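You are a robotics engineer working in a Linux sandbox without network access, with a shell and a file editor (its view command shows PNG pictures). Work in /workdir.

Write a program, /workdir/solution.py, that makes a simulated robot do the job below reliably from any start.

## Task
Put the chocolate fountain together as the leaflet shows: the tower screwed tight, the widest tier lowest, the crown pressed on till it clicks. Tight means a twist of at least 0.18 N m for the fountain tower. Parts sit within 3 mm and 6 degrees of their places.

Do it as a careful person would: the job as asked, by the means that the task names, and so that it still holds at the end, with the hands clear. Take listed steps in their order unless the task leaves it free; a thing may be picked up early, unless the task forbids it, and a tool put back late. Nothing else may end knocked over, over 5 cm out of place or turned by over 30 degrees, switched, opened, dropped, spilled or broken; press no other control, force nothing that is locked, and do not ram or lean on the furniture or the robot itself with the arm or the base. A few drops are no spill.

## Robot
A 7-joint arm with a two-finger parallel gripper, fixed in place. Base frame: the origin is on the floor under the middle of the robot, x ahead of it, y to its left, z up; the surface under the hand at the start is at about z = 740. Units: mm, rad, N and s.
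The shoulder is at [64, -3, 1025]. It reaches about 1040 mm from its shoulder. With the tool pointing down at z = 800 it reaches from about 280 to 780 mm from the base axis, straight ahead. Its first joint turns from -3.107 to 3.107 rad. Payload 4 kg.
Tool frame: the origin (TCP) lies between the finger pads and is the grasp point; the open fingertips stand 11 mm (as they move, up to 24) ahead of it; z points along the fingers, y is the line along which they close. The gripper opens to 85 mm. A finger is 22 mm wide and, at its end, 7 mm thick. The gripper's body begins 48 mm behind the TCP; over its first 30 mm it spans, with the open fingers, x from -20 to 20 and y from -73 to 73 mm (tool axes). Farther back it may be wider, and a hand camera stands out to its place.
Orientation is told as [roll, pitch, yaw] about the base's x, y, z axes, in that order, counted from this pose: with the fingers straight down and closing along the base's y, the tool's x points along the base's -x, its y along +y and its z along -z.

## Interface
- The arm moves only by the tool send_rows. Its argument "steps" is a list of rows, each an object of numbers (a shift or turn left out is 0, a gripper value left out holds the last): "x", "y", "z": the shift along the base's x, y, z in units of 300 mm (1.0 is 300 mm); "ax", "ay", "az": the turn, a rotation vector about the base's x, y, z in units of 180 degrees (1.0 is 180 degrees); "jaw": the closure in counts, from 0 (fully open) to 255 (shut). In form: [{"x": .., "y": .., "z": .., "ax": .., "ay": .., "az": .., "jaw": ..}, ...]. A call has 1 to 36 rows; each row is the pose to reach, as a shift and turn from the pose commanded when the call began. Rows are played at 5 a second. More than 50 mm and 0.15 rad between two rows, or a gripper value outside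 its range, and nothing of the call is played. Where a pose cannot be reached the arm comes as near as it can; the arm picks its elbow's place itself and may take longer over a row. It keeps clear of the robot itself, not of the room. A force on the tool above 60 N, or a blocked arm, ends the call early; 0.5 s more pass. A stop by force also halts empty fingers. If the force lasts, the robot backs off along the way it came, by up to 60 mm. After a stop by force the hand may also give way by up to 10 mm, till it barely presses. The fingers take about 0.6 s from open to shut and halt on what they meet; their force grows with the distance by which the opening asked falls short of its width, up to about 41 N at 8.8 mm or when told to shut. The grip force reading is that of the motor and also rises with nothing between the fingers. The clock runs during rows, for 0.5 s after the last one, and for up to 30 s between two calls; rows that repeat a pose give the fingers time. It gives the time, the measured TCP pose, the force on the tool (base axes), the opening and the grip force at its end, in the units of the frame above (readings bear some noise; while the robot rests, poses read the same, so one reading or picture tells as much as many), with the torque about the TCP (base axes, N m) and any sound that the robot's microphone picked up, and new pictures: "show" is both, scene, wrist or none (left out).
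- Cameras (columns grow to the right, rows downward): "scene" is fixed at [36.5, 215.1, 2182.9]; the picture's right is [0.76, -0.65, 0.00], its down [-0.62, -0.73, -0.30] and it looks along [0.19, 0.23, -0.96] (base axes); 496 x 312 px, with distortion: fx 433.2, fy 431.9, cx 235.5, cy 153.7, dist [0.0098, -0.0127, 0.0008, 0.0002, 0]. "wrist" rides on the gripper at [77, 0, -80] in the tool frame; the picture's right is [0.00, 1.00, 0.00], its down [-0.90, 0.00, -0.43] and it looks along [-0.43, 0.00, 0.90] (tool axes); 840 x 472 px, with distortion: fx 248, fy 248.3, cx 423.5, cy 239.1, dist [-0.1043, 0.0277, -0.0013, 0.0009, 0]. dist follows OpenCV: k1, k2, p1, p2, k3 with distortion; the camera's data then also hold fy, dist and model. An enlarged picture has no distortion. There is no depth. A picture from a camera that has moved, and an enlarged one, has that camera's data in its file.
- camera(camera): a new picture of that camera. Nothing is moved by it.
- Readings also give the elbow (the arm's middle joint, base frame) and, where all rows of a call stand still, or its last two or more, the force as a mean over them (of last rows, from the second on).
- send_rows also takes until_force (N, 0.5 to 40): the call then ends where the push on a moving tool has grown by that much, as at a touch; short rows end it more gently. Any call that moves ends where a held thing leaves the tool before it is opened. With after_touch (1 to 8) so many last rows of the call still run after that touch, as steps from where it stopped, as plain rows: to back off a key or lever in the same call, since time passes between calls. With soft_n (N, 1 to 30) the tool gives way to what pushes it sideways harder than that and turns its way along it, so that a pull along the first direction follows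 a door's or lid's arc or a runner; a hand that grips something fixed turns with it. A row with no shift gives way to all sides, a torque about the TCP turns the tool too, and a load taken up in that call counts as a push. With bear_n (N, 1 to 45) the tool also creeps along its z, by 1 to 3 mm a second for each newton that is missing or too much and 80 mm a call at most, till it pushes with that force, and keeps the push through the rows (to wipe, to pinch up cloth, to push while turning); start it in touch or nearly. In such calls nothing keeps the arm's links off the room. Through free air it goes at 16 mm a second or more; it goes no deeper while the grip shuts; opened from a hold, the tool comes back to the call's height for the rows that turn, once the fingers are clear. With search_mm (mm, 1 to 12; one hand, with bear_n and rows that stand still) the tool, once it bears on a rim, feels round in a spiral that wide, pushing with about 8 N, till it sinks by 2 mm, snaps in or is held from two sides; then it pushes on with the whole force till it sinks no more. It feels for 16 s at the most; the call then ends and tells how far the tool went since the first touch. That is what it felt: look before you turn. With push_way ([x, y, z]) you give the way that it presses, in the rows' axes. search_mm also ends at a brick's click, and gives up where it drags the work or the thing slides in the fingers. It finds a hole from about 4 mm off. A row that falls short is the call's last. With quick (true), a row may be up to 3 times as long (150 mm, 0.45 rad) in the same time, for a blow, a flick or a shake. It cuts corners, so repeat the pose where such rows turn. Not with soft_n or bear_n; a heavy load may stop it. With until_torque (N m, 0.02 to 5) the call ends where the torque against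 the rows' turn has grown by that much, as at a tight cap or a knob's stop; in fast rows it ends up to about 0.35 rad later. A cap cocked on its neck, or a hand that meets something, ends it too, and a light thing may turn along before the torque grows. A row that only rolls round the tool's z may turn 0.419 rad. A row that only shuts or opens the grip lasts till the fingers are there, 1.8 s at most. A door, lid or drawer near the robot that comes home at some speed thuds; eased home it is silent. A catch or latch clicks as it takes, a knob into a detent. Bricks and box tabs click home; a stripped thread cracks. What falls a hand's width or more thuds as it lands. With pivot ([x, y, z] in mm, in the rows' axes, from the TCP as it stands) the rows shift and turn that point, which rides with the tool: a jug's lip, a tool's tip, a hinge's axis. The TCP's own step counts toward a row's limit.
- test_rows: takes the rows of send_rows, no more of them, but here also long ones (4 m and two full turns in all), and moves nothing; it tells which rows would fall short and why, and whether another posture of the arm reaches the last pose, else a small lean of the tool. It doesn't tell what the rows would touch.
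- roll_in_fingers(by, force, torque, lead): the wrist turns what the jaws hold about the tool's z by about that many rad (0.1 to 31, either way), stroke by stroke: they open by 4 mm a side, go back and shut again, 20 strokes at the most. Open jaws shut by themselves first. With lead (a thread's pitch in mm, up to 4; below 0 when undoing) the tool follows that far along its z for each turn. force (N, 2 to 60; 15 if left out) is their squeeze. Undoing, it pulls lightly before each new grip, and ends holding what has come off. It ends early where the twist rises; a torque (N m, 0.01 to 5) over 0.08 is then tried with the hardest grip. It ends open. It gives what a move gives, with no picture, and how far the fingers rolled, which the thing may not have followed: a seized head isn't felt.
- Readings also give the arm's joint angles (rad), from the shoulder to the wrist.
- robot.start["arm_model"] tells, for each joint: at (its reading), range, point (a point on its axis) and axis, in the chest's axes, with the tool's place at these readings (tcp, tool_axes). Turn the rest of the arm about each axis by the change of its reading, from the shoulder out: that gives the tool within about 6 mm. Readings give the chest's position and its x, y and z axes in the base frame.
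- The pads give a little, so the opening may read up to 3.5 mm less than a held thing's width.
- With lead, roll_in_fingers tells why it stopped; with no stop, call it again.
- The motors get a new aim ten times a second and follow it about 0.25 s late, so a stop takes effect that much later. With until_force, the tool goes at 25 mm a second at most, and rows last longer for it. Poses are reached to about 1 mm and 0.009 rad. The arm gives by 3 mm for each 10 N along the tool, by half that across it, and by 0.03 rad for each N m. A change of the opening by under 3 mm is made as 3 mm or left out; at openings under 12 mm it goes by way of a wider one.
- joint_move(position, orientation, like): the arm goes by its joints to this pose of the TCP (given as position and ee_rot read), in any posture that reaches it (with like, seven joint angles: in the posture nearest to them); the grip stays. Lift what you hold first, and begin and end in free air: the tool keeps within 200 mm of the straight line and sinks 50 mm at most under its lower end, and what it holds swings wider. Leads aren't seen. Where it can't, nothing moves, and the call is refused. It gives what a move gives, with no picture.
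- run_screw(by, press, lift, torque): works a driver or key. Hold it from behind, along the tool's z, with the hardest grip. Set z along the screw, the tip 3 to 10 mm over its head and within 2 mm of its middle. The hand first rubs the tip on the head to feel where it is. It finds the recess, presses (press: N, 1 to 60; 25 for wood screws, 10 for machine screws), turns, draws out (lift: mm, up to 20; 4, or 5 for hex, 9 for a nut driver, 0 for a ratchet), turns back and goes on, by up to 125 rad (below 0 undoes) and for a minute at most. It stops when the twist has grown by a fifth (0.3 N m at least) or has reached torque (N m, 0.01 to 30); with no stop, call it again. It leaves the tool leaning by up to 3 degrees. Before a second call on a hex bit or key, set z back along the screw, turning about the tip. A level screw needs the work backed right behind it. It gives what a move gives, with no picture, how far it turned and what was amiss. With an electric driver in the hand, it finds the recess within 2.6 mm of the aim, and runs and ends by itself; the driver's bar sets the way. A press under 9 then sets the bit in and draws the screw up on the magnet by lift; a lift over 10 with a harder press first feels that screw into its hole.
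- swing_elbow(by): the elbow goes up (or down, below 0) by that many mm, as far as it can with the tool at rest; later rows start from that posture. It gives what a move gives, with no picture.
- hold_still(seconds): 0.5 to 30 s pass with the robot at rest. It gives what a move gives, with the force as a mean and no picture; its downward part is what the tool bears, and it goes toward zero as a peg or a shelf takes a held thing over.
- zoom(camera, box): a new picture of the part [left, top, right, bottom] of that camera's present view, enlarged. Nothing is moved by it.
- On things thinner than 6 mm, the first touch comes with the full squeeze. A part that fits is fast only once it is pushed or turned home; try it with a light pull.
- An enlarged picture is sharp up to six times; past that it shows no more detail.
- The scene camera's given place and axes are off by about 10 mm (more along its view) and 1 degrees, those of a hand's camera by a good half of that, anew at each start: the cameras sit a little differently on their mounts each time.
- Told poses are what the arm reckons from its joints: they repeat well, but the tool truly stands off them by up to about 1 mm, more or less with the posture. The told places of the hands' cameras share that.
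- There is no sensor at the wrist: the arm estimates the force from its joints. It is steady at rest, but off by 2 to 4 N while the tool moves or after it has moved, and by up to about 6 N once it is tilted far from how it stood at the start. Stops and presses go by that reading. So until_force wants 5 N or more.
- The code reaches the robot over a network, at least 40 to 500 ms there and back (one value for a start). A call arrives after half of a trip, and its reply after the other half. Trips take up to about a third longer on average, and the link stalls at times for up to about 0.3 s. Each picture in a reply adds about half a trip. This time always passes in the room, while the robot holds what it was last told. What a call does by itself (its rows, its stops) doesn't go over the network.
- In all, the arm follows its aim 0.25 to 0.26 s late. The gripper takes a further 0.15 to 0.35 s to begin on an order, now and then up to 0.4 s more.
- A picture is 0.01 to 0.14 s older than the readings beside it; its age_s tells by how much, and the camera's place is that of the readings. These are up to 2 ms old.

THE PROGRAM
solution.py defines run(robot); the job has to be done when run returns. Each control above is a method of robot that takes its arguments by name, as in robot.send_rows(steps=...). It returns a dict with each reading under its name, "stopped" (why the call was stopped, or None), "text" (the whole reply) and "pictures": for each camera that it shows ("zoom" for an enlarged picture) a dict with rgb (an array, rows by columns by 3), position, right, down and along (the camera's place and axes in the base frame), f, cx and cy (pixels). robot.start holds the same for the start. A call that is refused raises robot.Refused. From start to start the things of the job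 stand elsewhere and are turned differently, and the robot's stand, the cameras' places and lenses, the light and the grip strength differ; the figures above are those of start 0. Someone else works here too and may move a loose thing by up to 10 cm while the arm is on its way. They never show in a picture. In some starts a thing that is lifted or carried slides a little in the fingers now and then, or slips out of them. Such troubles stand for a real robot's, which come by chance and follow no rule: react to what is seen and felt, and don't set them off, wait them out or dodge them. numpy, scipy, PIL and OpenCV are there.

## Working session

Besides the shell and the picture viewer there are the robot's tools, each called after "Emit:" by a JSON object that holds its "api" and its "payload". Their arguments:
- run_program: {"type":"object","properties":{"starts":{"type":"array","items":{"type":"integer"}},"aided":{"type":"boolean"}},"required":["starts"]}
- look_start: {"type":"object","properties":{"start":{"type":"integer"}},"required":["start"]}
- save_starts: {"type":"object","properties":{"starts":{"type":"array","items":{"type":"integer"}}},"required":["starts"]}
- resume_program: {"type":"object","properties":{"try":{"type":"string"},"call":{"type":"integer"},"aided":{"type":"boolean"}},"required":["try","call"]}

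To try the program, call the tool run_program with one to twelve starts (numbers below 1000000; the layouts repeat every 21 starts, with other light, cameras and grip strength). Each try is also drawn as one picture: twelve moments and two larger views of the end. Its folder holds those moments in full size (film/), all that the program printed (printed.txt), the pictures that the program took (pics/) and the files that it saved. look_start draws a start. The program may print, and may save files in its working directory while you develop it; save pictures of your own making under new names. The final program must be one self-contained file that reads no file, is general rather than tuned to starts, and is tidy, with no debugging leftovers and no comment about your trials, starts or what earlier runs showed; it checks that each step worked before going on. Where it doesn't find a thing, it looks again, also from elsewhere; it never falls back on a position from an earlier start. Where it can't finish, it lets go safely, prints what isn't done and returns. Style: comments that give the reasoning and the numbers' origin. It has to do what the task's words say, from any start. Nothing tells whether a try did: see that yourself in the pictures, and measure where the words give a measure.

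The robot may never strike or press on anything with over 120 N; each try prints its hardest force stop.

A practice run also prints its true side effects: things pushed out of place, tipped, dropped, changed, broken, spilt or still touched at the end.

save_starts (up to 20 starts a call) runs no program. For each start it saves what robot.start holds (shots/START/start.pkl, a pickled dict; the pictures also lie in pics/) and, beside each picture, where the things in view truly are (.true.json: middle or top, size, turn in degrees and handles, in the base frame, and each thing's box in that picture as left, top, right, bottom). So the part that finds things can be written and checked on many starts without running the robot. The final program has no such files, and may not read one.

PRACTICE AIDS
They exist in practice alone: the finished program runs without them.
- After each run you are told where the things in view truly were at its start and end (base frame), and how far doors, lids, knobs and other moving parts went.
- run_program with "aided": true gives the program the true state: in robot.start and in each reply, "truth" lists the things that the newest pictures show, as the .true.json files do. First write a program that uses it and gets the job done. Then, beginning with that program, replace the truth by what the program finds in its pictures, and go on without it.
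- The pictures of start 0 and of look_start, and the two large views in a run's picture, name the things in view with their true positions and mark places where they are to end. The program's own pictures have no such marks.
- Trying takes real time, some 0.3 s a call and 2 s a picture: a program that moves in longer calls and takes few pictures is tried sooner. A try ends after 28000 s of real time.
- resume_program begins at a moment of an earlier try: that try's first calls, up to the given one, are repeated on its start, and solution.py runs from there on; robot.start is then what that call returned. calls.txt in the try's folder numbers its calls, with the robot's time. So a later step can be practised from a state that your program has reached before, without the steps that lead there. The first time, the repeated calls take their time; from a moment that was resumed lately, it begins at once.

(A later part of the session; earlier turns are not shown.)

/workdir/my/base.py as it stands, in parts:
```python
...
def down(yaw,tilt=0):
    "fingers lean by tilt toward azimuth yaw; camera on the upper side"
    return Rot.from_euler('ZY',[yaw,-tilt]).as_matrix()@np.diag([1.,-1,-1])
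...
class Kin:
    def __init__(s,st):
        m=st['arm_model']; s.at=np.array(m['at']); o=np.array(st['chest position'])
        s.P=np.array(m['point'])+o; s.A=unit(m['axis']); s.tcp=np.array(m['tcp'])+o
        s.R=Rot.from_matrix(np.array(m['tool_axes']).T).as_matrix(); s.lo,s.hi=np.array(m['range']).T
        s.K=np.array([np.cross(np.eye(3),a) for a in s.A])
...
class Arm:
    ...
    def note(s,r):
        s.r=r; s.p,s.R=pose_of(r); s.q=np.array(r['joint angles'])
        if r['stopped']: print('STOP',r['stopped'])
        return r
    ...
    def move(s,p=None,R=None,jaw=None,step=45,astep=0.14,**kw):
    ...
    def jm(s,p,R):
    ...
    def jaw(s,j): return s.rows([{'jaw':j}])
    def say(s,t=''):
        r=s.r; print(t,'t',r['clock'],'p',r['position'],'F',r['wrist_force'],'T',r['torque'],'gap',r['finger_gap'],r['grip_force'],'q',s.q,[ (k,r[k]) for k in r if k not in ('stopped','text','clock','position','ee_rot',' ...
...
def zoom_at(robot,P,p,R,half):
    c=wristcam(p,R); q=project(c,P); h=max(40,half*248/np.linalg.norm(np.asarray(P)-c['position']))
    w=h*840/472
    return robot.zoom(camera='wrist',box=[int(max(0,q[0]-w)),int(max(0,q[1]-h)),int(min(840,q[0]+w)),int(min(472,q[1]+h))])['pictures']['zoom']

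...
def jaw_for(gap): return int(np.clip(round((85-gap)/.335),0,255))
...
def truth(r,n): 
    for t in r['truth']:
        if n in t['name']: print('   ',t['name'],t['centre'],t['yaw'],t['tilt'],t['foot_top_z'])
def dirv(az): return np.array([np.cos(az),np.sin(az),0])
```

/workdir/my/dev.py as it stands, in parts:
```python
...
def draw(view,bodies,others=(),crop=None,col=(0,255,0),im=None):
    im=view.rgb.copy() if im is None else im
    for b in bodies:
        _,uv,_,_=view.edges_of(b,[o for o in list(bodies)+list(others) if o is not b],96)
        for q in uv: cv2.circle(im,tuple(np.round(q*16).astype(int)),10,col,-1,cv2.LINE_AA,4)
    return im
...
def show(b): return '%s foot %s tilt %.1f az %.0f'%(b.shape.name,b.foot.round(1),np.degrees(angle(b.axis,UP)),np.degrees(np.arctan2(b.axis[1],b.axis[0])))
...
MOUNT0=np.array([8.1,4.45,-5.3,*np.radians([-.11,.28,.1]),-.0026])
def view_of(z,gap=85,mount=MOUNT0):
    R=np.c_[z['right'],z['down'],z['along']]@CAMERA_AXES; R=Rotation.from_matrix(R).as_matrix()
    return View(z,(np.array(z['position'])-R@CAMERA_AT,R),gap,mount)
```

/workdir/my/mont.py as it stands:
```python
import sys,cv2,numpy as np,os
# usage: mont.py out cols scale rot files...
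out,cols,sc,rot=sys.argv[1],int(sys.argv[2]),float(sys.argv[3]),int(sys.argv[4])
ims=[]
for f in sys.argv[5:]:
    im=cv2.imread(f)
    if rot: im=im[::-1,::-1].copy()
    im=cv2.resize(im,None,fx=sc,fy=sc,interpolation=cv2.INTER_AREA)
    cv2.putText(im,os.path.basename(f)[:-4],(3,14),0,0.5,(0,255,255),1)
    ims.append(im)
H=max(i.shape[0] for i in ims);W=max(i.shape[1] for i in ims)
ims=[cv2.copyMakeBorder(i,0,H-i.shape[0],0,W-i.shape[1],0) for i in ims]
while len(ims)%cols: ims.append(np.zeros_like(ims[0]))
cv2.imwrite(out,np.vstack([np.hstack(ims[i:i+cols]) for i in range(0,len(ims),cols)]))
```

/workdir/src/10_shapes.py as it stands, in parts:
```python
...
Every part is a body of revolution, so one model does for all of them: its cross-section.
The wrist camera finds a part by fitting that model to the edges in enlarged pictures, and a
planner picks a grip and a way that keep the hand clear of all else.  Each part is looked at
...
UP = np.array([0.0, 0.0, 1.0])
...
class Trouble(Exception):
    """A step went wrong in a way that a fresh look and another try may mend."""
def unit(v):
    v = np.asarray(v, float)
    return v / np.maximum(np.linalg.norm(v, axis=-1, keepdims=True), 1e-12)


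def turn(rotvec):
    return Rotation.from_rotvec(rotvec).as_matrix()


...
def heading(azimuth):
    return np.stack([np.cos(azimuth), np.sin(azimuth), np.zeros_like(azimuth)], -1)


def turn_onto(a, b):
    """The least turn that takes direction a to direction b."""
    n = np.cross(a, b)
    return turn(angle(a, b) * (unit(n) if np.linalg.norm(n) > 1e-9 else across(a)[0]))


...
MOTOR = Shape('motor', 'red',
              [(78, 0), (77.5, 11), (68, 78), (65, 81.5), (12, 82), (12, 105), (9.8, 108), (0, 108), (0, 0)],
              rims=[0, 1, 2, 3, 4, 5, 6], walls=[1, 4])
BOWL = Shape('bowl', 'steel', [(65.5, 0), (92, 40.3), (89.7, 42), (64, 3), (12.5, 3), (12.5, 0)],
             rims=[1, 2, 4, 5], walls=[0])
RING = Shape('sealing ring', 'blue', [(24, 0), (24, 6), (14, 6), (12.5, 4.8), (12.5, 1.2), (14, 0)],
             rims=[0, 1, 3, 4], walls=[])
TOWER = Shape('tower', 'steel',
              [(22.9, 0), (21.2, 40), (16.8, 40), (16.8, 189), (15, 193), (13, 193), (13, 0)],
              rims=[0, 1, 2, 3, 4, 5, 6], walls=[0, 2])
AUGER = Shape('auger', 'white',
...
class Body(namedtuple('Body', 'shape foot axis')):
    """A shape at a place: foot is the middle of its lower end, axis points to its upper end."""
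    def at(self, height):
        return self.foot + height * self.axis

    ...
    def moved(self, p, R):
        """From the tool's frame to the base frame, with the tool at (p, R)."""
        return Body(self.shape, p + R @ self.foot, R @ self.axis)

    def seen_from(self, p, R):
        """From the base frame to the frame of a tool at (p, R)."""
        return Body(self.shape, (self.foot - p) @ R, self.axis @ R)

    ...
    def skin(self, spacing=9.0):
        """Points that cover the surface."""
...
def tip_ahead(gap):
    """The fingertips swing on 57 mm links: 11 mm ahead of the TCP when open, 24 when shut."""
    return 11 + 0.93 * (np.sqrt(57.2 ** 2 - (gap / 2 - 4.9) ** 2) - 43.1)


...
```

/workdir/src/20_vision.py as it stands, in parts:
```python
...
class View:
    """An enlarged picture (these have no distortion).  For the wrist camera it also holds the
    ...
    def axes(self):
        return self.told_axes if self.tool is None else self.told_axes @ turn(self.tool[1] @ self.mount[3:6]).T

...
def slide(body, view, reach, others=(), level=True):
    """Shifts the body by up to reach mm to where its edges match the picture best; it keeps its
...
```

```bash
cd /workdir; python3 - <<'E'
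s=open('src/10_shapes.py').read()
s=s.replace("""[(78, 0), (77.5, 11), (68, 78), (65, 81.5), (12, 82), (12, 105), (9.8, 108), (0, 108), (0, 0)],
              rims=[0, 1, 2, 3, 4, 5, 6], walls=[1, 4])""","""[(77.7, 0), (77.4, 12.3), (67.8, 77.7), (64, 82), (12, 82), (12, 105.2), (10, 108), (0, 108), (0, 0)],
              rims=[0, 1, 2, 5, 6], walls=[1, 4])""")
s=s.replace("[(65.5, 0), (92, 40.3), (89.7, 42), (64, 3), (12.5, 3), (12.5, 0)]","[(65.8, 0), (92, 40.5), (90, 42), (64, 3.2), (12.5, 3.2), (12.5, 0)]")
s=s.replace("[(22.9, 0), (21.2, 40), (16.8, 40), (16.8, 189), (15, 193), (13, 193), (13, 0)],\n              rims=[0, 1, 2, 3, 4, 5, 6]","[(23, 0), (21, 40), (16.8, 40), (16.8, 190), (15.5, 193), (13.6, 193), (13.6, 0)],\n              rims=[0, 1, 2, 4, 5, 6]")
open('src/10_shapes.py','w').write(s)
E
cat > my/exp.py <<'E'
import sys; sys.path.insert(0,'/workdir/my')
from base import *
exec(open('/workdir/my/dev.py').read())
class X(Arm):
    def __init__(s,robot):
        st=dict(robot.start)
        if 'arm_model' not in st: st['arm_model']=pickle.load(open('/workdir/shots/0/start.pkl','rb'))['arm_model']
        s.robot=robot; s.kin=Kin(st); s.note(st); s.log=[]
    def look(s,P,half):
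        z=zoom_at(s.robot,P,s.p,s.R,half); v=View(z,(s.p,s.R),s.r['finger_gap'],MOUNT0); s.log.append((z,s.p,s.R,s.r['finger_gap'])); pickle.dump(s.log,open('views.pkl','wb')); return v
    def measure(s,b,name,half=None,at=None,others=(),**kw):
        v=s.look(b.middle if at is None else at,half or b.shape.size*1.1); m,b2=slide(b,v,6,others,level=False); f=fit(b2,[v],others,**kw)
        cv2.imwrite(name+'.png',draw(v,[f.body],others)[...,::-1]); print(name,show(f.body),'slide %.2f match %.2f'%(m,f.match)); return f.body
    def align(s,held,foot,axis=UP):
        b=held.moved(s.p,s.R); R=turn_onto(b.axis,axis)@s.R; return foot-R@held.foot,R
    def tr(s,n): truth(s.robot.camera(camera='scene'),n)
M=np.array([261.2,524.8,752])
E
cat > solution.py <<'E'
exec(open('/workdir/my/exp.py').read())
def run(robot):
    a=X(robot)
    B=Body(BOWL,np.array([114.2,788.8,752]),UP); e=dirv(np.radians(-65)); w=unit(26.2*e+40*UP); rim=B.foot+91*e+41*UP
    z=-w; x=np.cross(UP,e); R=np.c_[x,np.cross(z,x),z]
    g=rim+1*w
    a.jm(g+w*60+UP*120,R); a.move(g+w*60,jaw=jaw_for(26)); a.move(g,step=15)
    a.jaw(255); held=B.seen_from(a.p,a.R)
    a.move(a.p+UP*30,step=10); a.move(a.p+UP*100)
    held=a.measure(held.moved(a.p,a.R),'bowl1',70,slack=(5,5,5),lean=.1).seen_from(a.p,a.R); a.tr('bowl')
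    a.move(*a.align(held,M+UP*130))
    held=a.measure(held.moved(a.p,a.R),'bowl2',70,slack=(5,5,5),lean=.1).seen_from(a.p,a.R)
    a.move(*a.align(held,M+UP*112)); a.tr('bowl')
    a.measure(held.moved(a.p,a.R),'bowl3',25,at=held.moved(a.p,a.R).foot,slack=(5,5,5),lean=.01)
    a.move(a.p-UP*36,step=8,until_force=7); a.say('down'); print(show(held.moved(a.p,a.R))); a.tr('bowl')
    a.jaw(jaw_for(26)); a.move(a.p-a.R[:,2]*50,step=20); a.move(a.p+UP*80); a.tr('bowl')
    # ring
    Q=Body(RING,np.array([263.4,719.1,760]),UP); R=down(1.3,np.radians(25))
    g=Q.at(4)-R[:,2]*15
    a.jm(g+UP*150,R); a.move(g-R[:,2]*40,jaw=jaw_for(66)); a.move(g,step=15); a.say('ring'); a.jaw(jaw_for(44)); a.say('ring');a.jaw(255); a.say('ring')
    held=Q.seen_from(a.p,a.R); a.move(a.p+UP*30,step=10); a.move(a.p+UP*130)
    held=a.measure(held.moved(a.p,a.R),'ring1',slack=(3,3,3),lean=.2).seen_from(a.p,a.R); a.tr('ring')
    a.move(*a.align(held,M+UP*160)); a.move(*a.align(held,M+UP*114))
    held=a.measure(held.moved(a.p,a.R),'ring2',slack=(3,3,3),lean=.2).seen_from(a.p,a.R); a.move(*a.align(held,M+UP*112))
    a.move(a.p-UP*30,step=8,until_force=7); a.say('down'); print(show(held.moved(a.p,a.R))); a.tr('ring')
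    a.jaw(jaw_for(62)); a.move(a.p+UP*100); a.tr('ring')
E
```

```text
(no output)
```

Emit:
{"api": "run_program", "payload": {"starts": [0], "aided": true}}

```text
start 0: the program ran to its end; ended at 50 s after 39 calls; force stops 0; side effects: none; picture: runs/012_start0/film.png
truly, at the start (base frame, mm): fountain motor middle [261.0, 524.0, 806.0], turned -45.0 degrees; fountain bowl middle [114.0, 788.0, 773.0], turned -45.0 degrees; sealing ring middle [263.0, 719.0, 763.0], turned -45.0 degrees; spiral auger middle [523.0, 456.0, 853.0], turned -45.0 degrees; widest tier middle [85.0, 596.0, 770.0], turned -45.0 degrees; spacer sleeve middle [226.0, 380.0, 763.0], turned 138.0 degrees; wide tier middle [329.0, 344.0, 769.0], turned -45.0 degrees; spacer sleeve middle [611.0, 320.0, 763.0], turned -144.0 degrees; narrow tier middle [-34.0, 688.0, 768.0], turned -45.0 degrees; spacer sleeve middle [543.0, 357.0, 763.0], turned -42.0 degrees; narrowest tier middle [411.0, 243.0, 767.0], turned -45.0 degrees; fountain tower middle [429.0, 513.0, 772.0], turned -118.0 degrees; fountain crown middle [496.0, 197.0, 766.0], turned -34.0 degrees; fountain board middle [275.0, 538.0, 766.0], turned -45.0 degrees
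truly, at the end (base frame, mm): fountain motor middle [261.0, 524.0, 806.0], turned -45.0 degrees; fountain bowl middle [128.0, 770.0, 773.0], turned -34.0 degrees; sealing ring middle [261.0, 524.0, 840.0], turned -56.0 degrees; spiral auger middle [523.0, 456.0, 853.0], turned -45.0 degrees; widest tier middle [85.0, 596.0, 770.0], turned -45.0 degrees; spacer sleeve middle [226.0, 380.0, 763.0], turned 138.0 degrees; wide tier middle [329.0, 344.0, 769.0], turned -45.0 degrees; spacer sleeve middle [611.0, 320.0, 763.0], turned -144.0 degrees; narrow tier middle [-34.0, 688.0, 768.0], turned -45.0 degrees; spacer sleeve middle [543.0, 357.0, 763.0], turned -42.0 degrees; narrowest tier middle [411.0, 243.0, 767.0], turned -45.0 degrees; fountain tower middle [424.0, 516.0, 772.0], turned 159.0 degrees; fountain crown middle [496.0, 197.0, 766.0], turned -34.0 degrees; fountain board middle [275.0, 539.0, 766.0], turned -45.0 degrees; fountain leaflet middle [361.0, 913.0, 873.0], turned -41.0 degrees
bowl1 bowl foot [109.8 785.7 878.5] tilt 0.8 az -11 slide 0.22 match 0.23
    fountain bowl [151.0, 762.0, 773.0] -45.0 0 [752.0, 794.0]
bowl2 bowl foot [258.5 521.5 884. ] tilt 0.3 az -55 slide 0.26 match 0.23
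    fountain bowl [151.0, 762.0, 773.0] -45.0 0 [752.0, 794.0]
bowl3 bowl foot [260.6 524.9 853.7] tilt 0.2 az 162 slide 0.41 match 0.49
down t 24.2 p [306.1, 448.8, 872.7] F [0.6, -0.5, 1.6] T [-0.11, 0.06, 0.07] gap 0.0 33.0 q [ 0.59  0.6  -0.23  1.87 -0.75  0.61  0.28] 
bowl foot [261.8 524.9 826.9] tilt 0.2 az 137
    fountain bowl [151.0, 762.0, 773.0] -45.0 0 [752.0, 794.0]
    fountain bowl [151.0, 762.0, 773.0] -45.0 0 [752.0, 794.0]
ring t 34.2 p [261.7, 713.4, 778.2] F [0.8, -0.3, 1.0] T [-0.1, -0.07, 0.09] gap 66.4 0.1 q [ 1.29  1.02 -0.    1.19 -0.01  0.5   0.02] 
ring t 35.7 p [261.1, 713.2, 779.7] F [0.1, -1.7, 4.5] T [-0.05, 0.0, -0.03] gap 48.1 12.0 q [ 1.29  1.02 -0.01  1.19 -0.01  0.5   0.02] [('mean force', [0.37, -0.82, 2.81])]
ring t 37.3 p [261.1, 713.2, 779.7] F [-0.1, -1.1, 4.2] T [-0.06, -0.03, -0.04] gap 48.1 39.4 q [ 1.28  1.01 -0.01  1.2  -0.01  0.49  0.02] [('mean force', [-0.09, -1.39, 4.38])]
ring1 sealing ring foot [262.6 718.5 919.6] tilt 5.2 az 105 slide 0.69 match 0.91
    sealing ring [262.0, 718.0, 923.0] -54.0 4 [918.0, 928.0]
ring2 sealing ring foot [260.3 524.5 865.3] tilt 0.4 az -132 slide 0.74 match 0.94
STOP stopped in row 4: the force on the tool changed by as much as was asked; the commanded pose now lies on the row's line, as far along as the tool got
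down t 46.5 p [260.4, 518.0, 862.8] F [-0.6, -0.7, 0.6] T [0.01, -0.09, -0.17] gap 47.5 35.5 q [ 0.97  0.56 -0.22  1.95 -0.08  0.15  0.23] [('stopped in row 4', "the force on the tool changed by as much as was asked; the commanded pose now lies on the row's line, as far along as the tool got")]
sealing ring foot [261.7 524.4 845.1] tilt 0.2 az 80
    sealing ring [261.0, 524.0, 849.0] -55.0 2 [845.0, 853.0]
    sealing ring [261.0, 524.0, 840.0] -56.0 0 [837.0, 843.0]
```

```bash
cd /workdir; ls runs/012_start0/film; head -12 runs/012_start0/calls.txt; python3 my/mont.py my/m.png 3 1 0 $(ls runs/012_start0/film/* | head -6)
```

```text
00_0s.png
01_7s.png
02_17s.png
03_18s.png
04_22s.png
05_24s.png
06_34s.png
07_40s.png
08_40s.png
09_46s.png
10_50s.png
11_50s.png
1 3.3 s joint_move
2 6.8 s joint_move
3 10.2 s joint_move
4 12.0 s send_rows
5 13.6 s send_rows
6 14.9 s send_rows
7 16.2 s send_rows
8 17.5 s send_rows
9 17.6 s zoom
10 18.0 s camera
11 20.2 s send_rows
12 20.4 s zoom
```

View /workdir/my/m.png

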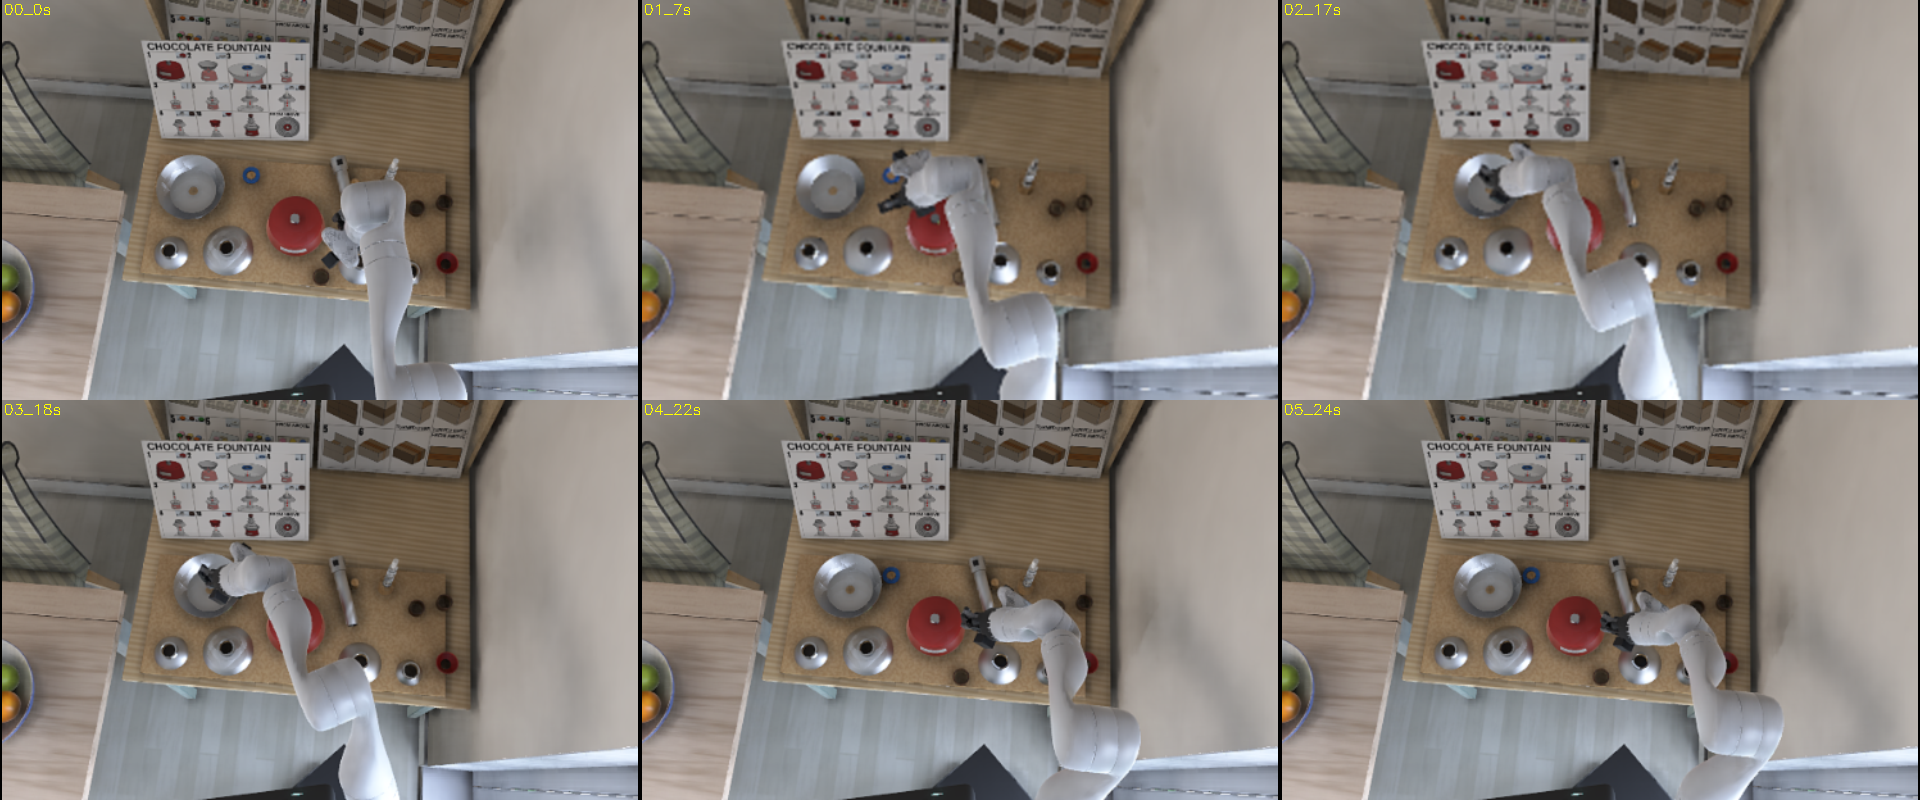

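```bash
cd /workdir; cat > src/40_arm.py <<'E'


# --------------------------------------------------------------------------------- the arm

REST = np.diag([-1.0, 1.0, -1.0])      # the tool's axes at roll = pitch = yaw = 0
WRIST_BACK = 310.0                     # from the TCP to the sixth joint, as in the arm's model


def tool_axes(z, x):
    """Tool orientations with the fingers along z and the camera as far as may be toward x."""
    z = unit(z)
    y = unit(np.cross(z, x))
    return np.stack([np.cross(y, z), y, z], -1)


def leaning(azimuth, tilt):
    """The fingers lean from straight down toward the azimuth; the camera is on the upper side."""
    out = heading(azimuth)
    return tool_axes(out * np.sin(tilt) - UP * np.cos(tilt), out * np.cos(tilt) + UP * np.sin(tilt))


def pad_points(gap):
    """The corners and edges of the finger pads, in the tool frame."""
    tip = tip_ahead(gap)
    return np.array([(x, side * (gap / 2 + y), tip - z) for x in (-11, 0, 11) for side in (-1, 1)
                     for y, z in ((0, 0), (7.5, 0), (0, 12), (12.5, 7), (12.5, 20), (0, 26), (12.5, 33))])


def hand_balls(gap):
    """Balls (x, y, z, radius) in the tool frame that cover the hand behind the pads.  Read off
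    pictures of the hand from two sides, with the fingers open, half shut and shut."""
    tip, y = tip_ahead(gap), gap / 2
    knuckle, elbow = np.array([y + 24, tip - 47]), np.array([57 + gap / 14, -62 - gap / 4])
    balls = []
    for side in (-1, 1):
        for a, b, xs, r in (([y + 7, tip - 42], knuckle, (-6, 6), 8), (knuckle, elbow, (-6, 6), 8),
                            ([y + 7, tip - 45], [13, -78], (-13, 13), 7)):
            balls += [(x, side * b_y, b_z, r) for x in xs for b_y, b_z in np.linspace(a, b, 4)]
        balls += [(x, side * 14, -56, 8) for x in (-12, 0, 12)] + [(0, side * 14, -70, 21), (0, side * 30, -86, 21)]
    balls += [(x, 0, -56, 8) for x in (-12, 0, 12)]
    balls += [(27 * np.cos(t), 27 * np.sin(t), -110, 13) for t in np.arange(8) * np.pi / 4]
    balls += [(0, 0, -z, 40) for z in range(130, 250, 28)] + [(0, 0, -272, 50), (0, 0, -WRIST_BACK, 66)]
    balls += [(-43, 0, -93, 17), (-43, 0, -108, 17)]                        # cable box
    balls += [(79, 0, -98, 19), (62, 0, -104, 10), (48, 0, -110, 10)]       # camera and its stalk
    balls += [(x, y, -152, 18) for x in (42, 62) for y in (-34, -11, 11, 34)]   # the wrist's own housing
    return np.array(balls, float)


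def placed(points, p, R):
    """Tool-frame points in the base frame, for one pose or many."""
    return p[..., None, :] + points @ np.swapaxes(R, -1, -2)


class Arm:
    """The robot's readings, kinematics and plain moves."""

    def __init__(self, robot):
        self.robot = robot
        model, chest = robot.start['arm_model'], np.array(robot.start['chest position'])
        self.zero, self.points, self.axes = np.array(model['at']), model['point'] + chest, unit(model['axis'])
        self.tcp, self.tool = model['tcp'] + chest, Rotation.from_matrix(np.transpose(model['tool_axes'])).as_matrix()
        self.limits = np.array(model['range'])
        upright = self.forward(np.zeros(7))[2][0]
        self.shoulder = np.r_[upright[0, :2], upright[1, 2]]
        self.upper, self.fore = upright[3, 2] - upright[1, 2], upright[5, 2] - upright[3, 2]
        self.mount = np.zeros(7)
        self.note(robot.start)

    def note(self, reply):
        self.reply = reply
        self.p = np.array(reply['position'], float)
        self.R = Rotation.from_euler('xyz', reply['ee_rot']).as_matrix() @ REST
        self.q, self.gap = np.array(reply['joint angles']), reply['finger_gap']
        return reply

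    def forward(self, q):
        """TCP, tool axes and joint places for rows of joint angles."""
        q = np.atleast_2d(q)
        R, shift, joints = np.eye(3)[None], np.zeros((len(q), 3)), []
        for i in range(7):
            joints.append(R @ self.points[i] + shift)
            R = R @ turn(np.outer(q[:, i] - self.zero[i], self.axes[i]))
            shift = joints[-1] - R @ self.points[i]
        return R @ self.tcp + shift, R @ self.tool, np.stack(joints, 1)

    def postures(self, p, R):
        """The two elbow-up postures (wrist bent either way) for each pose, and what each costs:
        more near a joint's stop or a singularity, where the arm would swing its elbow out."""
        wrist = p - WRIST_BACK * R[..., 2] - self.shoulder
        reach, out = np.linalg.norm(wrist, axis=-1), np.hypot(wrist[..., 0], wrist[..., 1])
        q4 = np.arccos(np.clip((reach ** 2 - self.upper ** 2 - self.fore ** 2) / (2 * self.upper * self.fore), -1, 1))
        q2 = np.arctan2(out, wrist[..., 2]) - np.arctan2(self.fore * np.sin(q4), self.upper + self.fore * np.cos(q4))
        q1 = np.arctan2(wrist[..., 1], wrist[..., 0])
        forearm = Rotation.from_euler('ZY', np.c_[q1.ravel(), (q2 + q4).ravel()]).as_matrix().reshape(R.shape)
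        W = np.swapaxes(forearm, -1, -2) @ R * [-1, -1, 1]
        q = np.stack([np.stack([q1, q2, 0 * q1, q4, -np.arctan2(s * W[..., 1, 2], s * W[..., 0, 2]),
                                s * np.arccos(np.clip(W[..., 2, 2], -1, 1)),
                                -np.arctan2(s * W[..., 2, 1], -s * W[..., 2, 0])], -1) for s in (1, -1)])
        room = np.minimum(q - self.limits[:, 0], self.limits[:, 1] - q).min(-1)
        cost = (8 * np.maximum(0.3 - room, 0) + 8 * np.maximum(0.45 - np.abs(q[..., 5]), 0)
                + 8 * np.maximum(0.55 - q4, 0) + 0.02 * np.maximum(260 - out, 0))
        return q, np.where((room > 0.07) & (q4 > 0.25) & (out > 170), cost, np.inf)

    def link_balls(self, q):
        """Balls that cover the upper arm's end, the elbow and the forearm."""
        joints = self.forward(q)[2]
        shoulder, elbow, wrist = joints[:, 1], joints[:, 3], joints[:, 5]
        centres = [0.3 * shoulder + 0.7 * elbow, elbow] + [elbow + s * (wrist - elbow) for s in (0.25, 0.5, 0.75)]
        return np.stack(centres, 1), np.array([60.0, 80, 58, 52, 52])

    def rows(self, poses, gap=None, **options):
        """Plays poses (p, R) as rows.  Rows count from the pose last commanded, which differs from
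        the measured one only by the arm's sag; so counting from the measured pose cancels that."""
        steps = []
        for p, R in poses:
            values = np.r_[(p - self.p) / 300, Rotation.from_matrix(R @ self.R.T).as_rotvec() / np.pi]
            steps.append(dict(zip(('x', 'y', 'z', 'ax', 'ay', 'az'), values.tolist())))
            if gap is not None:
                steps[-1]['jaw'] = int(np.clip(round((85 - gap) / 0.335), 0, 255))   # 0.335 mm a count
        return self.note(self.robot.send_rows(steps=steps, **options))

    def line(self, p, R=None, stride=30.0, **options):
        """Goes straight to a pose, stride mm to a row; tells whether the call was stopped."""
        R = self.R if R is None else R
        spin = Rotation.from_matrix(R @ self.R.T).as_rotvec()
        n = int(min(max(np.linalg.norm(p - self.p) / stride, np.linalg.norm(spin) / 0.1), 35)) + 1
        poses = [(self.p + s * (p - self.p), turn(s * spin) @ self.R) for s in np.arange(1, n + 1) / n]
        return bool(self.rows(poses, **options)['stopped'])

    def set_gap(self, gap):
        self.rows([(self.p, self.R)], gap=gap)

    def swing(self, q, pose=None):
        """Goes to a posture along the straight line in joint space, which the planner has checked;
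        in short legs, so that the arm keeps to it.  pose: where the TCP is to end exactly."""
        legs = np.linspace(self.q, q, int(np.abs(q - self.q).max() / 1.0) + 2)
        for start, end in zip(legs, legs[1:]):
            ps, Rs, _ = self.forward(np.linspace(start, end, 33)[1:])
            p, R = pose if pose is not None and np.allclose(end, q) else (ps[-1], Rs[-1])
            try:
                self.note(self.robot.joint_move(position=p.tolist(), like=end.tolist(),
                                                orientation=Rotation.from_matrix(R @ REST).as_euler('xyz').tolist()))
            except self.robot.Refused:
                print('REFUSED', start, end, ps[0], ps[-1])  # DEV
                self.rows(list(zip(ps[:-1], Rs[:-1])) + [(p, R)])
            if self.reply['stopped'] or np.linalg.norm(self.p - p) > 25:
                raise Trouble('the arm fell short on its way: %s' % self.reply['stopped'])

    def look(self, points=None, margin=10.0):
        """An enlarged wrist picture that takes in the points; without any, the whole view."""
        box = [0, 0, 840, 472]
        if points is not None:
            # The told lens: f = 248 px and barrel distortion; the box is given in its picture.
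            c = ((points - self.p) @ self.R - CAMERA_AT - self.mount[:3]) @ CAMERA_AXES.T
            xy = np.clip(c[:, :2] / np.maximum(c[:, 2:], 20), [-1.9, -1.1], [1.9, 1.1])
            r2 = np.minimum((xy * xy).sum(1, keepdims=True), 3)
            uv = [423.5, 239.1] + 248 * xy * (1 - 0.1043 * r2 + 0.0277 * r2 * r2)
            half = (uv.max(0) - uv.min(0)) / 2 + 248 * margin / max(c[:, 2].mean(), 50)
            half = np.array([420, 236]) * np.clip((half / [420, 236]).max(), 1 / 6, 1)
            middle = np.clip((uv.max(0) + uv.min(0)) / 2, half, [840, 472] - half)
            box = np.round(np.r_[middle - half, middle + half]).astype(int).tolist()
        picture = self.robot.zoom(camera='wrist', box=box)['pictures']['zoom']
        return View(picture, (self.p, self.R), self.gap, self.mount)
E
cat > solution.py <<'E'
exec(open('/workdir/my/dev.py').read())
def run(robot):
    t00=time.time()
    a=Arm(robot); out={}
    def keep(n,v): v.edge_cache={}; out[n]=dict(pic=dict(rgb=v.rgb,position=v.told_eye,right=v.told_axes[0],down=v.told_axes[1],along=v.told_axes[2],f=v.told_f,cx=v.centre[0],cy=v.centre[1]),tool=v.tool,gap=v.gap)
    T={t['name']:t for t in robot.start['truth']}
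    B=T['fountain bowl']; y=np.radians(B['yaw']); u=heading(y); v=heading(y+np.pi/2)
    o=np.array(B['centre'])+291*u-63*v; o[2]=752
    keep('start',a.look()); out['scene']=robot.start['pictures']['scene']
    c=np.array(T['fountain motor']['centre']) if 'fountain motor' in T else o
    az=np.arctan2(c[1],c[0]-60)
    p=a.shoulder+heading(az)*380; p[2]=1110
    a.line(p,stride=40)
    def go(p,R):
        q,cost=a.postures(p,R); k=np.argmin(cost+.3*np.abs(q-a.q).sum(1))
        if not np.isfinite(cost[k]): print('no',p); return False
        a.swing(q[k],(p,R)); return True
    def cam(eye,azi,tilt): R=leaning(azi,tilt); return go(eye-R@CAMERA_AT,R)
    cam(a.shoulder+heading(az)*460+UP*280,az,.55); keep('over',a.look())
    for k,du in enumerate((215,-215)):
        eye=o+du*u-70*v+UP*440
        if not cam(eye,y+np.pi/2+.0,.6): continue
        for j,dd in enumerate((-110,110)):
            P=np.array([o+(du+dd+i*150)*u+jv*v for i in(-1,1) for jv in(-190,230)])
        P=np.array([o+(du+i*260)*u+jv*v for i in(-1,1) for jv in(-190,230)])
        keep('survey%d'%k,a.look(P,0))
    M=Body(MOTOR,c-UP*(c[2]-752),UP)
    for k,(da,tilt,dist,ox,oy) in enumerate(((0,.45,330,0,0),(-.8,.8,330,.35,-.3),(.5,.75,380,-.4,-.2),(1.3,.15,300,.3,0),(-1.4,.2,270,-.3,-.35))):
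        R=leaning(az+da,tilt); ray=R@unit(np.array([ox,oy,1])@CAMERA_AXES); eye=M.at(80)-dist*ray
        if go(eye-R@CAMERA_AT,R): keep('cal%d'%k,a.look(M.skin(30),18))
    r=robot.camera(camera='scene'); r2=robot.camera(camera='wrist')
    out['truth']=r['truth']+[t for t in r2['truth'] if t not in r['truth']]; out['truth0']=robot.start['truth']; out['board']=(o,y)
    pickle.dump(out,open('views.pkl','wb')); print('real %.0f'%(time.time()-t00))
E
```

```text
(no output)
```

Emit:
{"api": "run_program", "payload": {"starts": [1,2,4], "aided": true}}

```text
start 1: the program ran to its end; ended at 77 s after 35 calls; force stops 0; side effects: none; picture: runs/013_start1/film.png
truly, at the start (base frame, mm): fountain motor middle [220.0, 472.0, 806.0], turned 143.0 degrees; fountain bowl middle [125.0, 779.0, 773.0], turned -45.0 degrees; sealing ring middle [273.0, 708.0, 763.0], turned -45.0 degrees; spiral auger middle [530.0, 441.0, 853.0], turned -45.0 degrees; widest tier middle [94.0, 587.0, 770.0], turned -45.0 degrees; spacer sleeve middle [370.0, 505.0, 763.0], turned 128.0 degrees; wide tier middle [338.0, 267.0, 769.0], turned -56.0 degrees; spacer sleeve middle [569.0, 230.0, 758.0], turned -20.0 degrees; narrow tier middle [-51.0, 684.0, 768.0], turned -133.0 degrees; spacer sleeve middle [591.0, 423.0, 763.0], turned 151.0 degrees; narrowest tier middle [463.0, 204.0, 767.0], turned 152.0 degrees; fountain tower middle [454.0, 448.0, 772.0], turned -63.0 degrees; fountain crown middle [680.0, 359.0, 762.0], turned 37.0 degrees
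truly, at the end (base frame, mm): fountain motor middle [220.0, 472.0, 806.0], turned 143.0 degrees; fountain bowl middle [125.0, 779.0, 773.0], turned -45.0 degrees; sealing ring middle [273.0, 708.0, 763.0], turned -45.0 degrees; spiral auger middle [530.0, 441.0, 853.0], turned -45.0 degrees; widest tier middle [94.0, 587.0, 770.0], turned -45.0 degrees; spacer sleeve middle [370.0, 505.0, 763.0], turned 128.0 degrees; wide tier middle [338.0, 267.0, 769.0], turned -56.0 degrees; spacer sleeve middle [569.0, 230.0, 758.0], turned -20.0 degrees; narrow tier middle [-51.0, 684.0, 768.0], turned -133.0 degrees; spacer sleeve middle [591.0, 423.0, 763.0], turned 151.0 degrees; narrowest tier middle [463.0, 204.0, 767.0], turned 152.0 degrees; fountain tower middle [454.0, 448.0, 772.0], turned -63.0 degrees; fountain crown middle [680.0, 359.0, 762.0], turned 37.0 degrees; fountain board middle [283.0, 527.0, 766.0], turned -45.0 degrees
REFUSED [ 1.28  0.22 -0.01  1.62  0.27  0.86 -0.59] [ 1.79  0.49  0.    1.26  0.56  1.11 -1.19] [ 264.65  492.91 1081.18] [  70.28  617.8  1082.76]
REFUSED [ 1.51  0.24 -0.03  1.79  0.29  0.91 -0.72] [ 1.83  0.39 -0.01  1.74  0.58  1.05 -1.44] [139.94 444.06 998.4 ] [ 84.57 457.67 971.64]
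REFUSED [ 1.83  0.39 -0.01  1.74  0.58  1.05 -1.44] [ 2.14  0.55  0.    1.69  0.87  1.2  -2.16] [ 82.63 458.39 971.24] [  7.23 486.68 971.23]
real 26

start 2: the program ran to its end; ended at 78 s after 35 calls; force stops 0; side effects: none; picture: runs/013_start2/film.png
truly, at the start (base frame, mm): fountain motor middle [291.0, 476.0, 806.0], turned -131.0 degrees; fountain bowl middle [164.0, 754.0, 773.0], turned -45.0 degrees; sealing ring middle [313.0, 683.0, 763.0], turned -45.0 degrees; spiral auger middle [570.0, 418.0, 853.0], turned -45.0 degrees; widest tier middle [134.0, 562.0, 770.0], turned -45.0 degrees; spacer sleeve middle [462.0, 144.0, 763.0], turned -138.0 degrees; wide tier middle [582.0, 224.0, 769.0], turned 59.0 degrees; spacer sleeve middle [688.0, 396.0, 758.0], turned -171.0 degrees; narrow tier middle [-51.0, 679.0, 766.0], turned -40.0 degrees; spacer sleeve middle [440.0, 540.0, 763.0], turned -79.0 degrees; narrowest tier middle [708.0, 293.0, 763.0], turned 53.0 degrees; fountain tower middle [360.0, 587.0, 772.0], turned -176.0 degrees; fountain crown middle [413.0, 277.0, 766.0], turned -179.0 degrees
truly, at the end (base frame, mm): fountain motor middle [291.0, 476.0, 806.0], turned -131.0 degrees; fountain bowl middle [164.0, 754.0, 773.0], turned -45.0 degrees; sealing ring middle [313.0, 683.0, 763.0], turned -45.0 degrees; spiral auger middle [570.0, 418.0, 853.0], turned -45.0 degrees; widest tier middle [134.0, 562.0, 770.0], turned -45.0 degrees; spacer sleeve middle [462.0, 144.0, 763.0], turned -138.0 degrees; wide tier middle [582.0, 224.0, 769.0], turned 59.0 degrees; spacer sleeve middle [688.0, 396.0, 758.0], turned -171.0 degrees; narrow tier middle [-51.0, 679.0, 766.0], turned -40.0 degrees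; spacer sleeve middle [440.0, 540.0, 763.0], turned -79.0 degrees; narrowest tier middle [708.0, 293.0, 763.0], turned 53.0 degrees; fountain tower middle [360.0, 587.0, 772.0], turned -176.0 degrees; fountain crown middle [413.0, 277.0, 766.0], turned -179.0 degrees; fountain board middle [323.0, 503.0, 766.0], turned -45.0 degrees
REFUSED [ 1.22  0.19  0.05  1.67  0.2   0.83 -0.45] [ 1.73  0.41  0.    1.39  0.56  1.03 -1.16] [ 296.32  464.74 1074.03] [ 109.12  592.87 1082.77]
REFUSED [ 1.67  0.44 -0.01  1.67  0.59  1.05 -1.41] [ 1.97  0.59  0.    1.62  0.88  1.19 -2.1 ] [152.32 480.73 971.55] [ 81.58 517.14 971.23]
real 27

start 4: the program ran to its end; ended at 73 s after 34 calls; force stops 0; side effects: none; picture: runs/013_start4/film.png
truly, at the start (base frame, mm): fountain motor middle [420.0, 306.0, 806.0], turned -44.0 degrees; fountain bowl middle [270.0, 568.0, 773.0], turned -44.0 degrees; sealing ring middle [420.0, 500.0, 763.0], turned -44.0 degrees; spiral auger middle [683.0, 240.0, 853.0], turned -44.0 degrees; widest tier middle [189.0, 391.0, 770.0], turned -129.0 degrees; spacer sleeve middle [772.0, 222.0, 763.0], turned 86.0 degrees; wide tier middle [468.0, 102.0, 769.0], turned 31.0 degrees; spacer sleeve middle [346.0, 199.0, 763.0], turned 62.0 degrees; narrow tier middle [53.0, 474.0, 765.0], turned 41.0 degrees; spacer sleeve middle [678.0, 10.0, 763.0], turned 150.0 degrees; narrowest tier middle [574.0, 26.0, 767.0], turned -44.0 degrees; fountain tower middle [575.0, 214.0, 772.0], turned 82.0 degrees; fountain crown middle [735.0, 101.0, 766.0], turned -178.0 degrees; fountain board middle [434.0, 320.0, 766.0], turned -44.0 degrees
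truly, at the end (base frame, mm): fountain motor middle [420.0, 306.0, 806.0], turned -44.0 degrees; fountain bowl middle [270.0, 568.0, 773.0], turned -44.0 degrees; sealing ring middle [420.0, 500.0, 763.0], turned -44.0 degrees; spiral auger middle [683.0, 240.0, 853.0], turned -44.0 degrees; widest tier middle [189.0, 391.0, 770.0], turned -129.0 degrees; spacer sleeve middle [772.0, 222.0, 763.0], turned 86.0 degrees; wide tier middle [468.0, 102.0, 769.0], turned 31.0 degrees; spacer sleeve middle [346.0, 199.0, 763.0], turned 62.0 degrees; narrow tier middle [53.0, 474.0, 765.0], turned 41.0 degrees; spacer sleeve middle [678.0, 10.0, 763.0], turned 150.0 degrees; narrowest tier middle [574.0, 26.0, 767.0], turned -44.0 degrees; fountain tower middle [575.0, 214.0, 772.0], turned 82.0 degrees; fountain crown middle [735.0, 101.0, 766.0], turned -178.0 degrees; fountain board middle [434.0, 320.0, 766.0], turned -44.0 degrees
real 25
```

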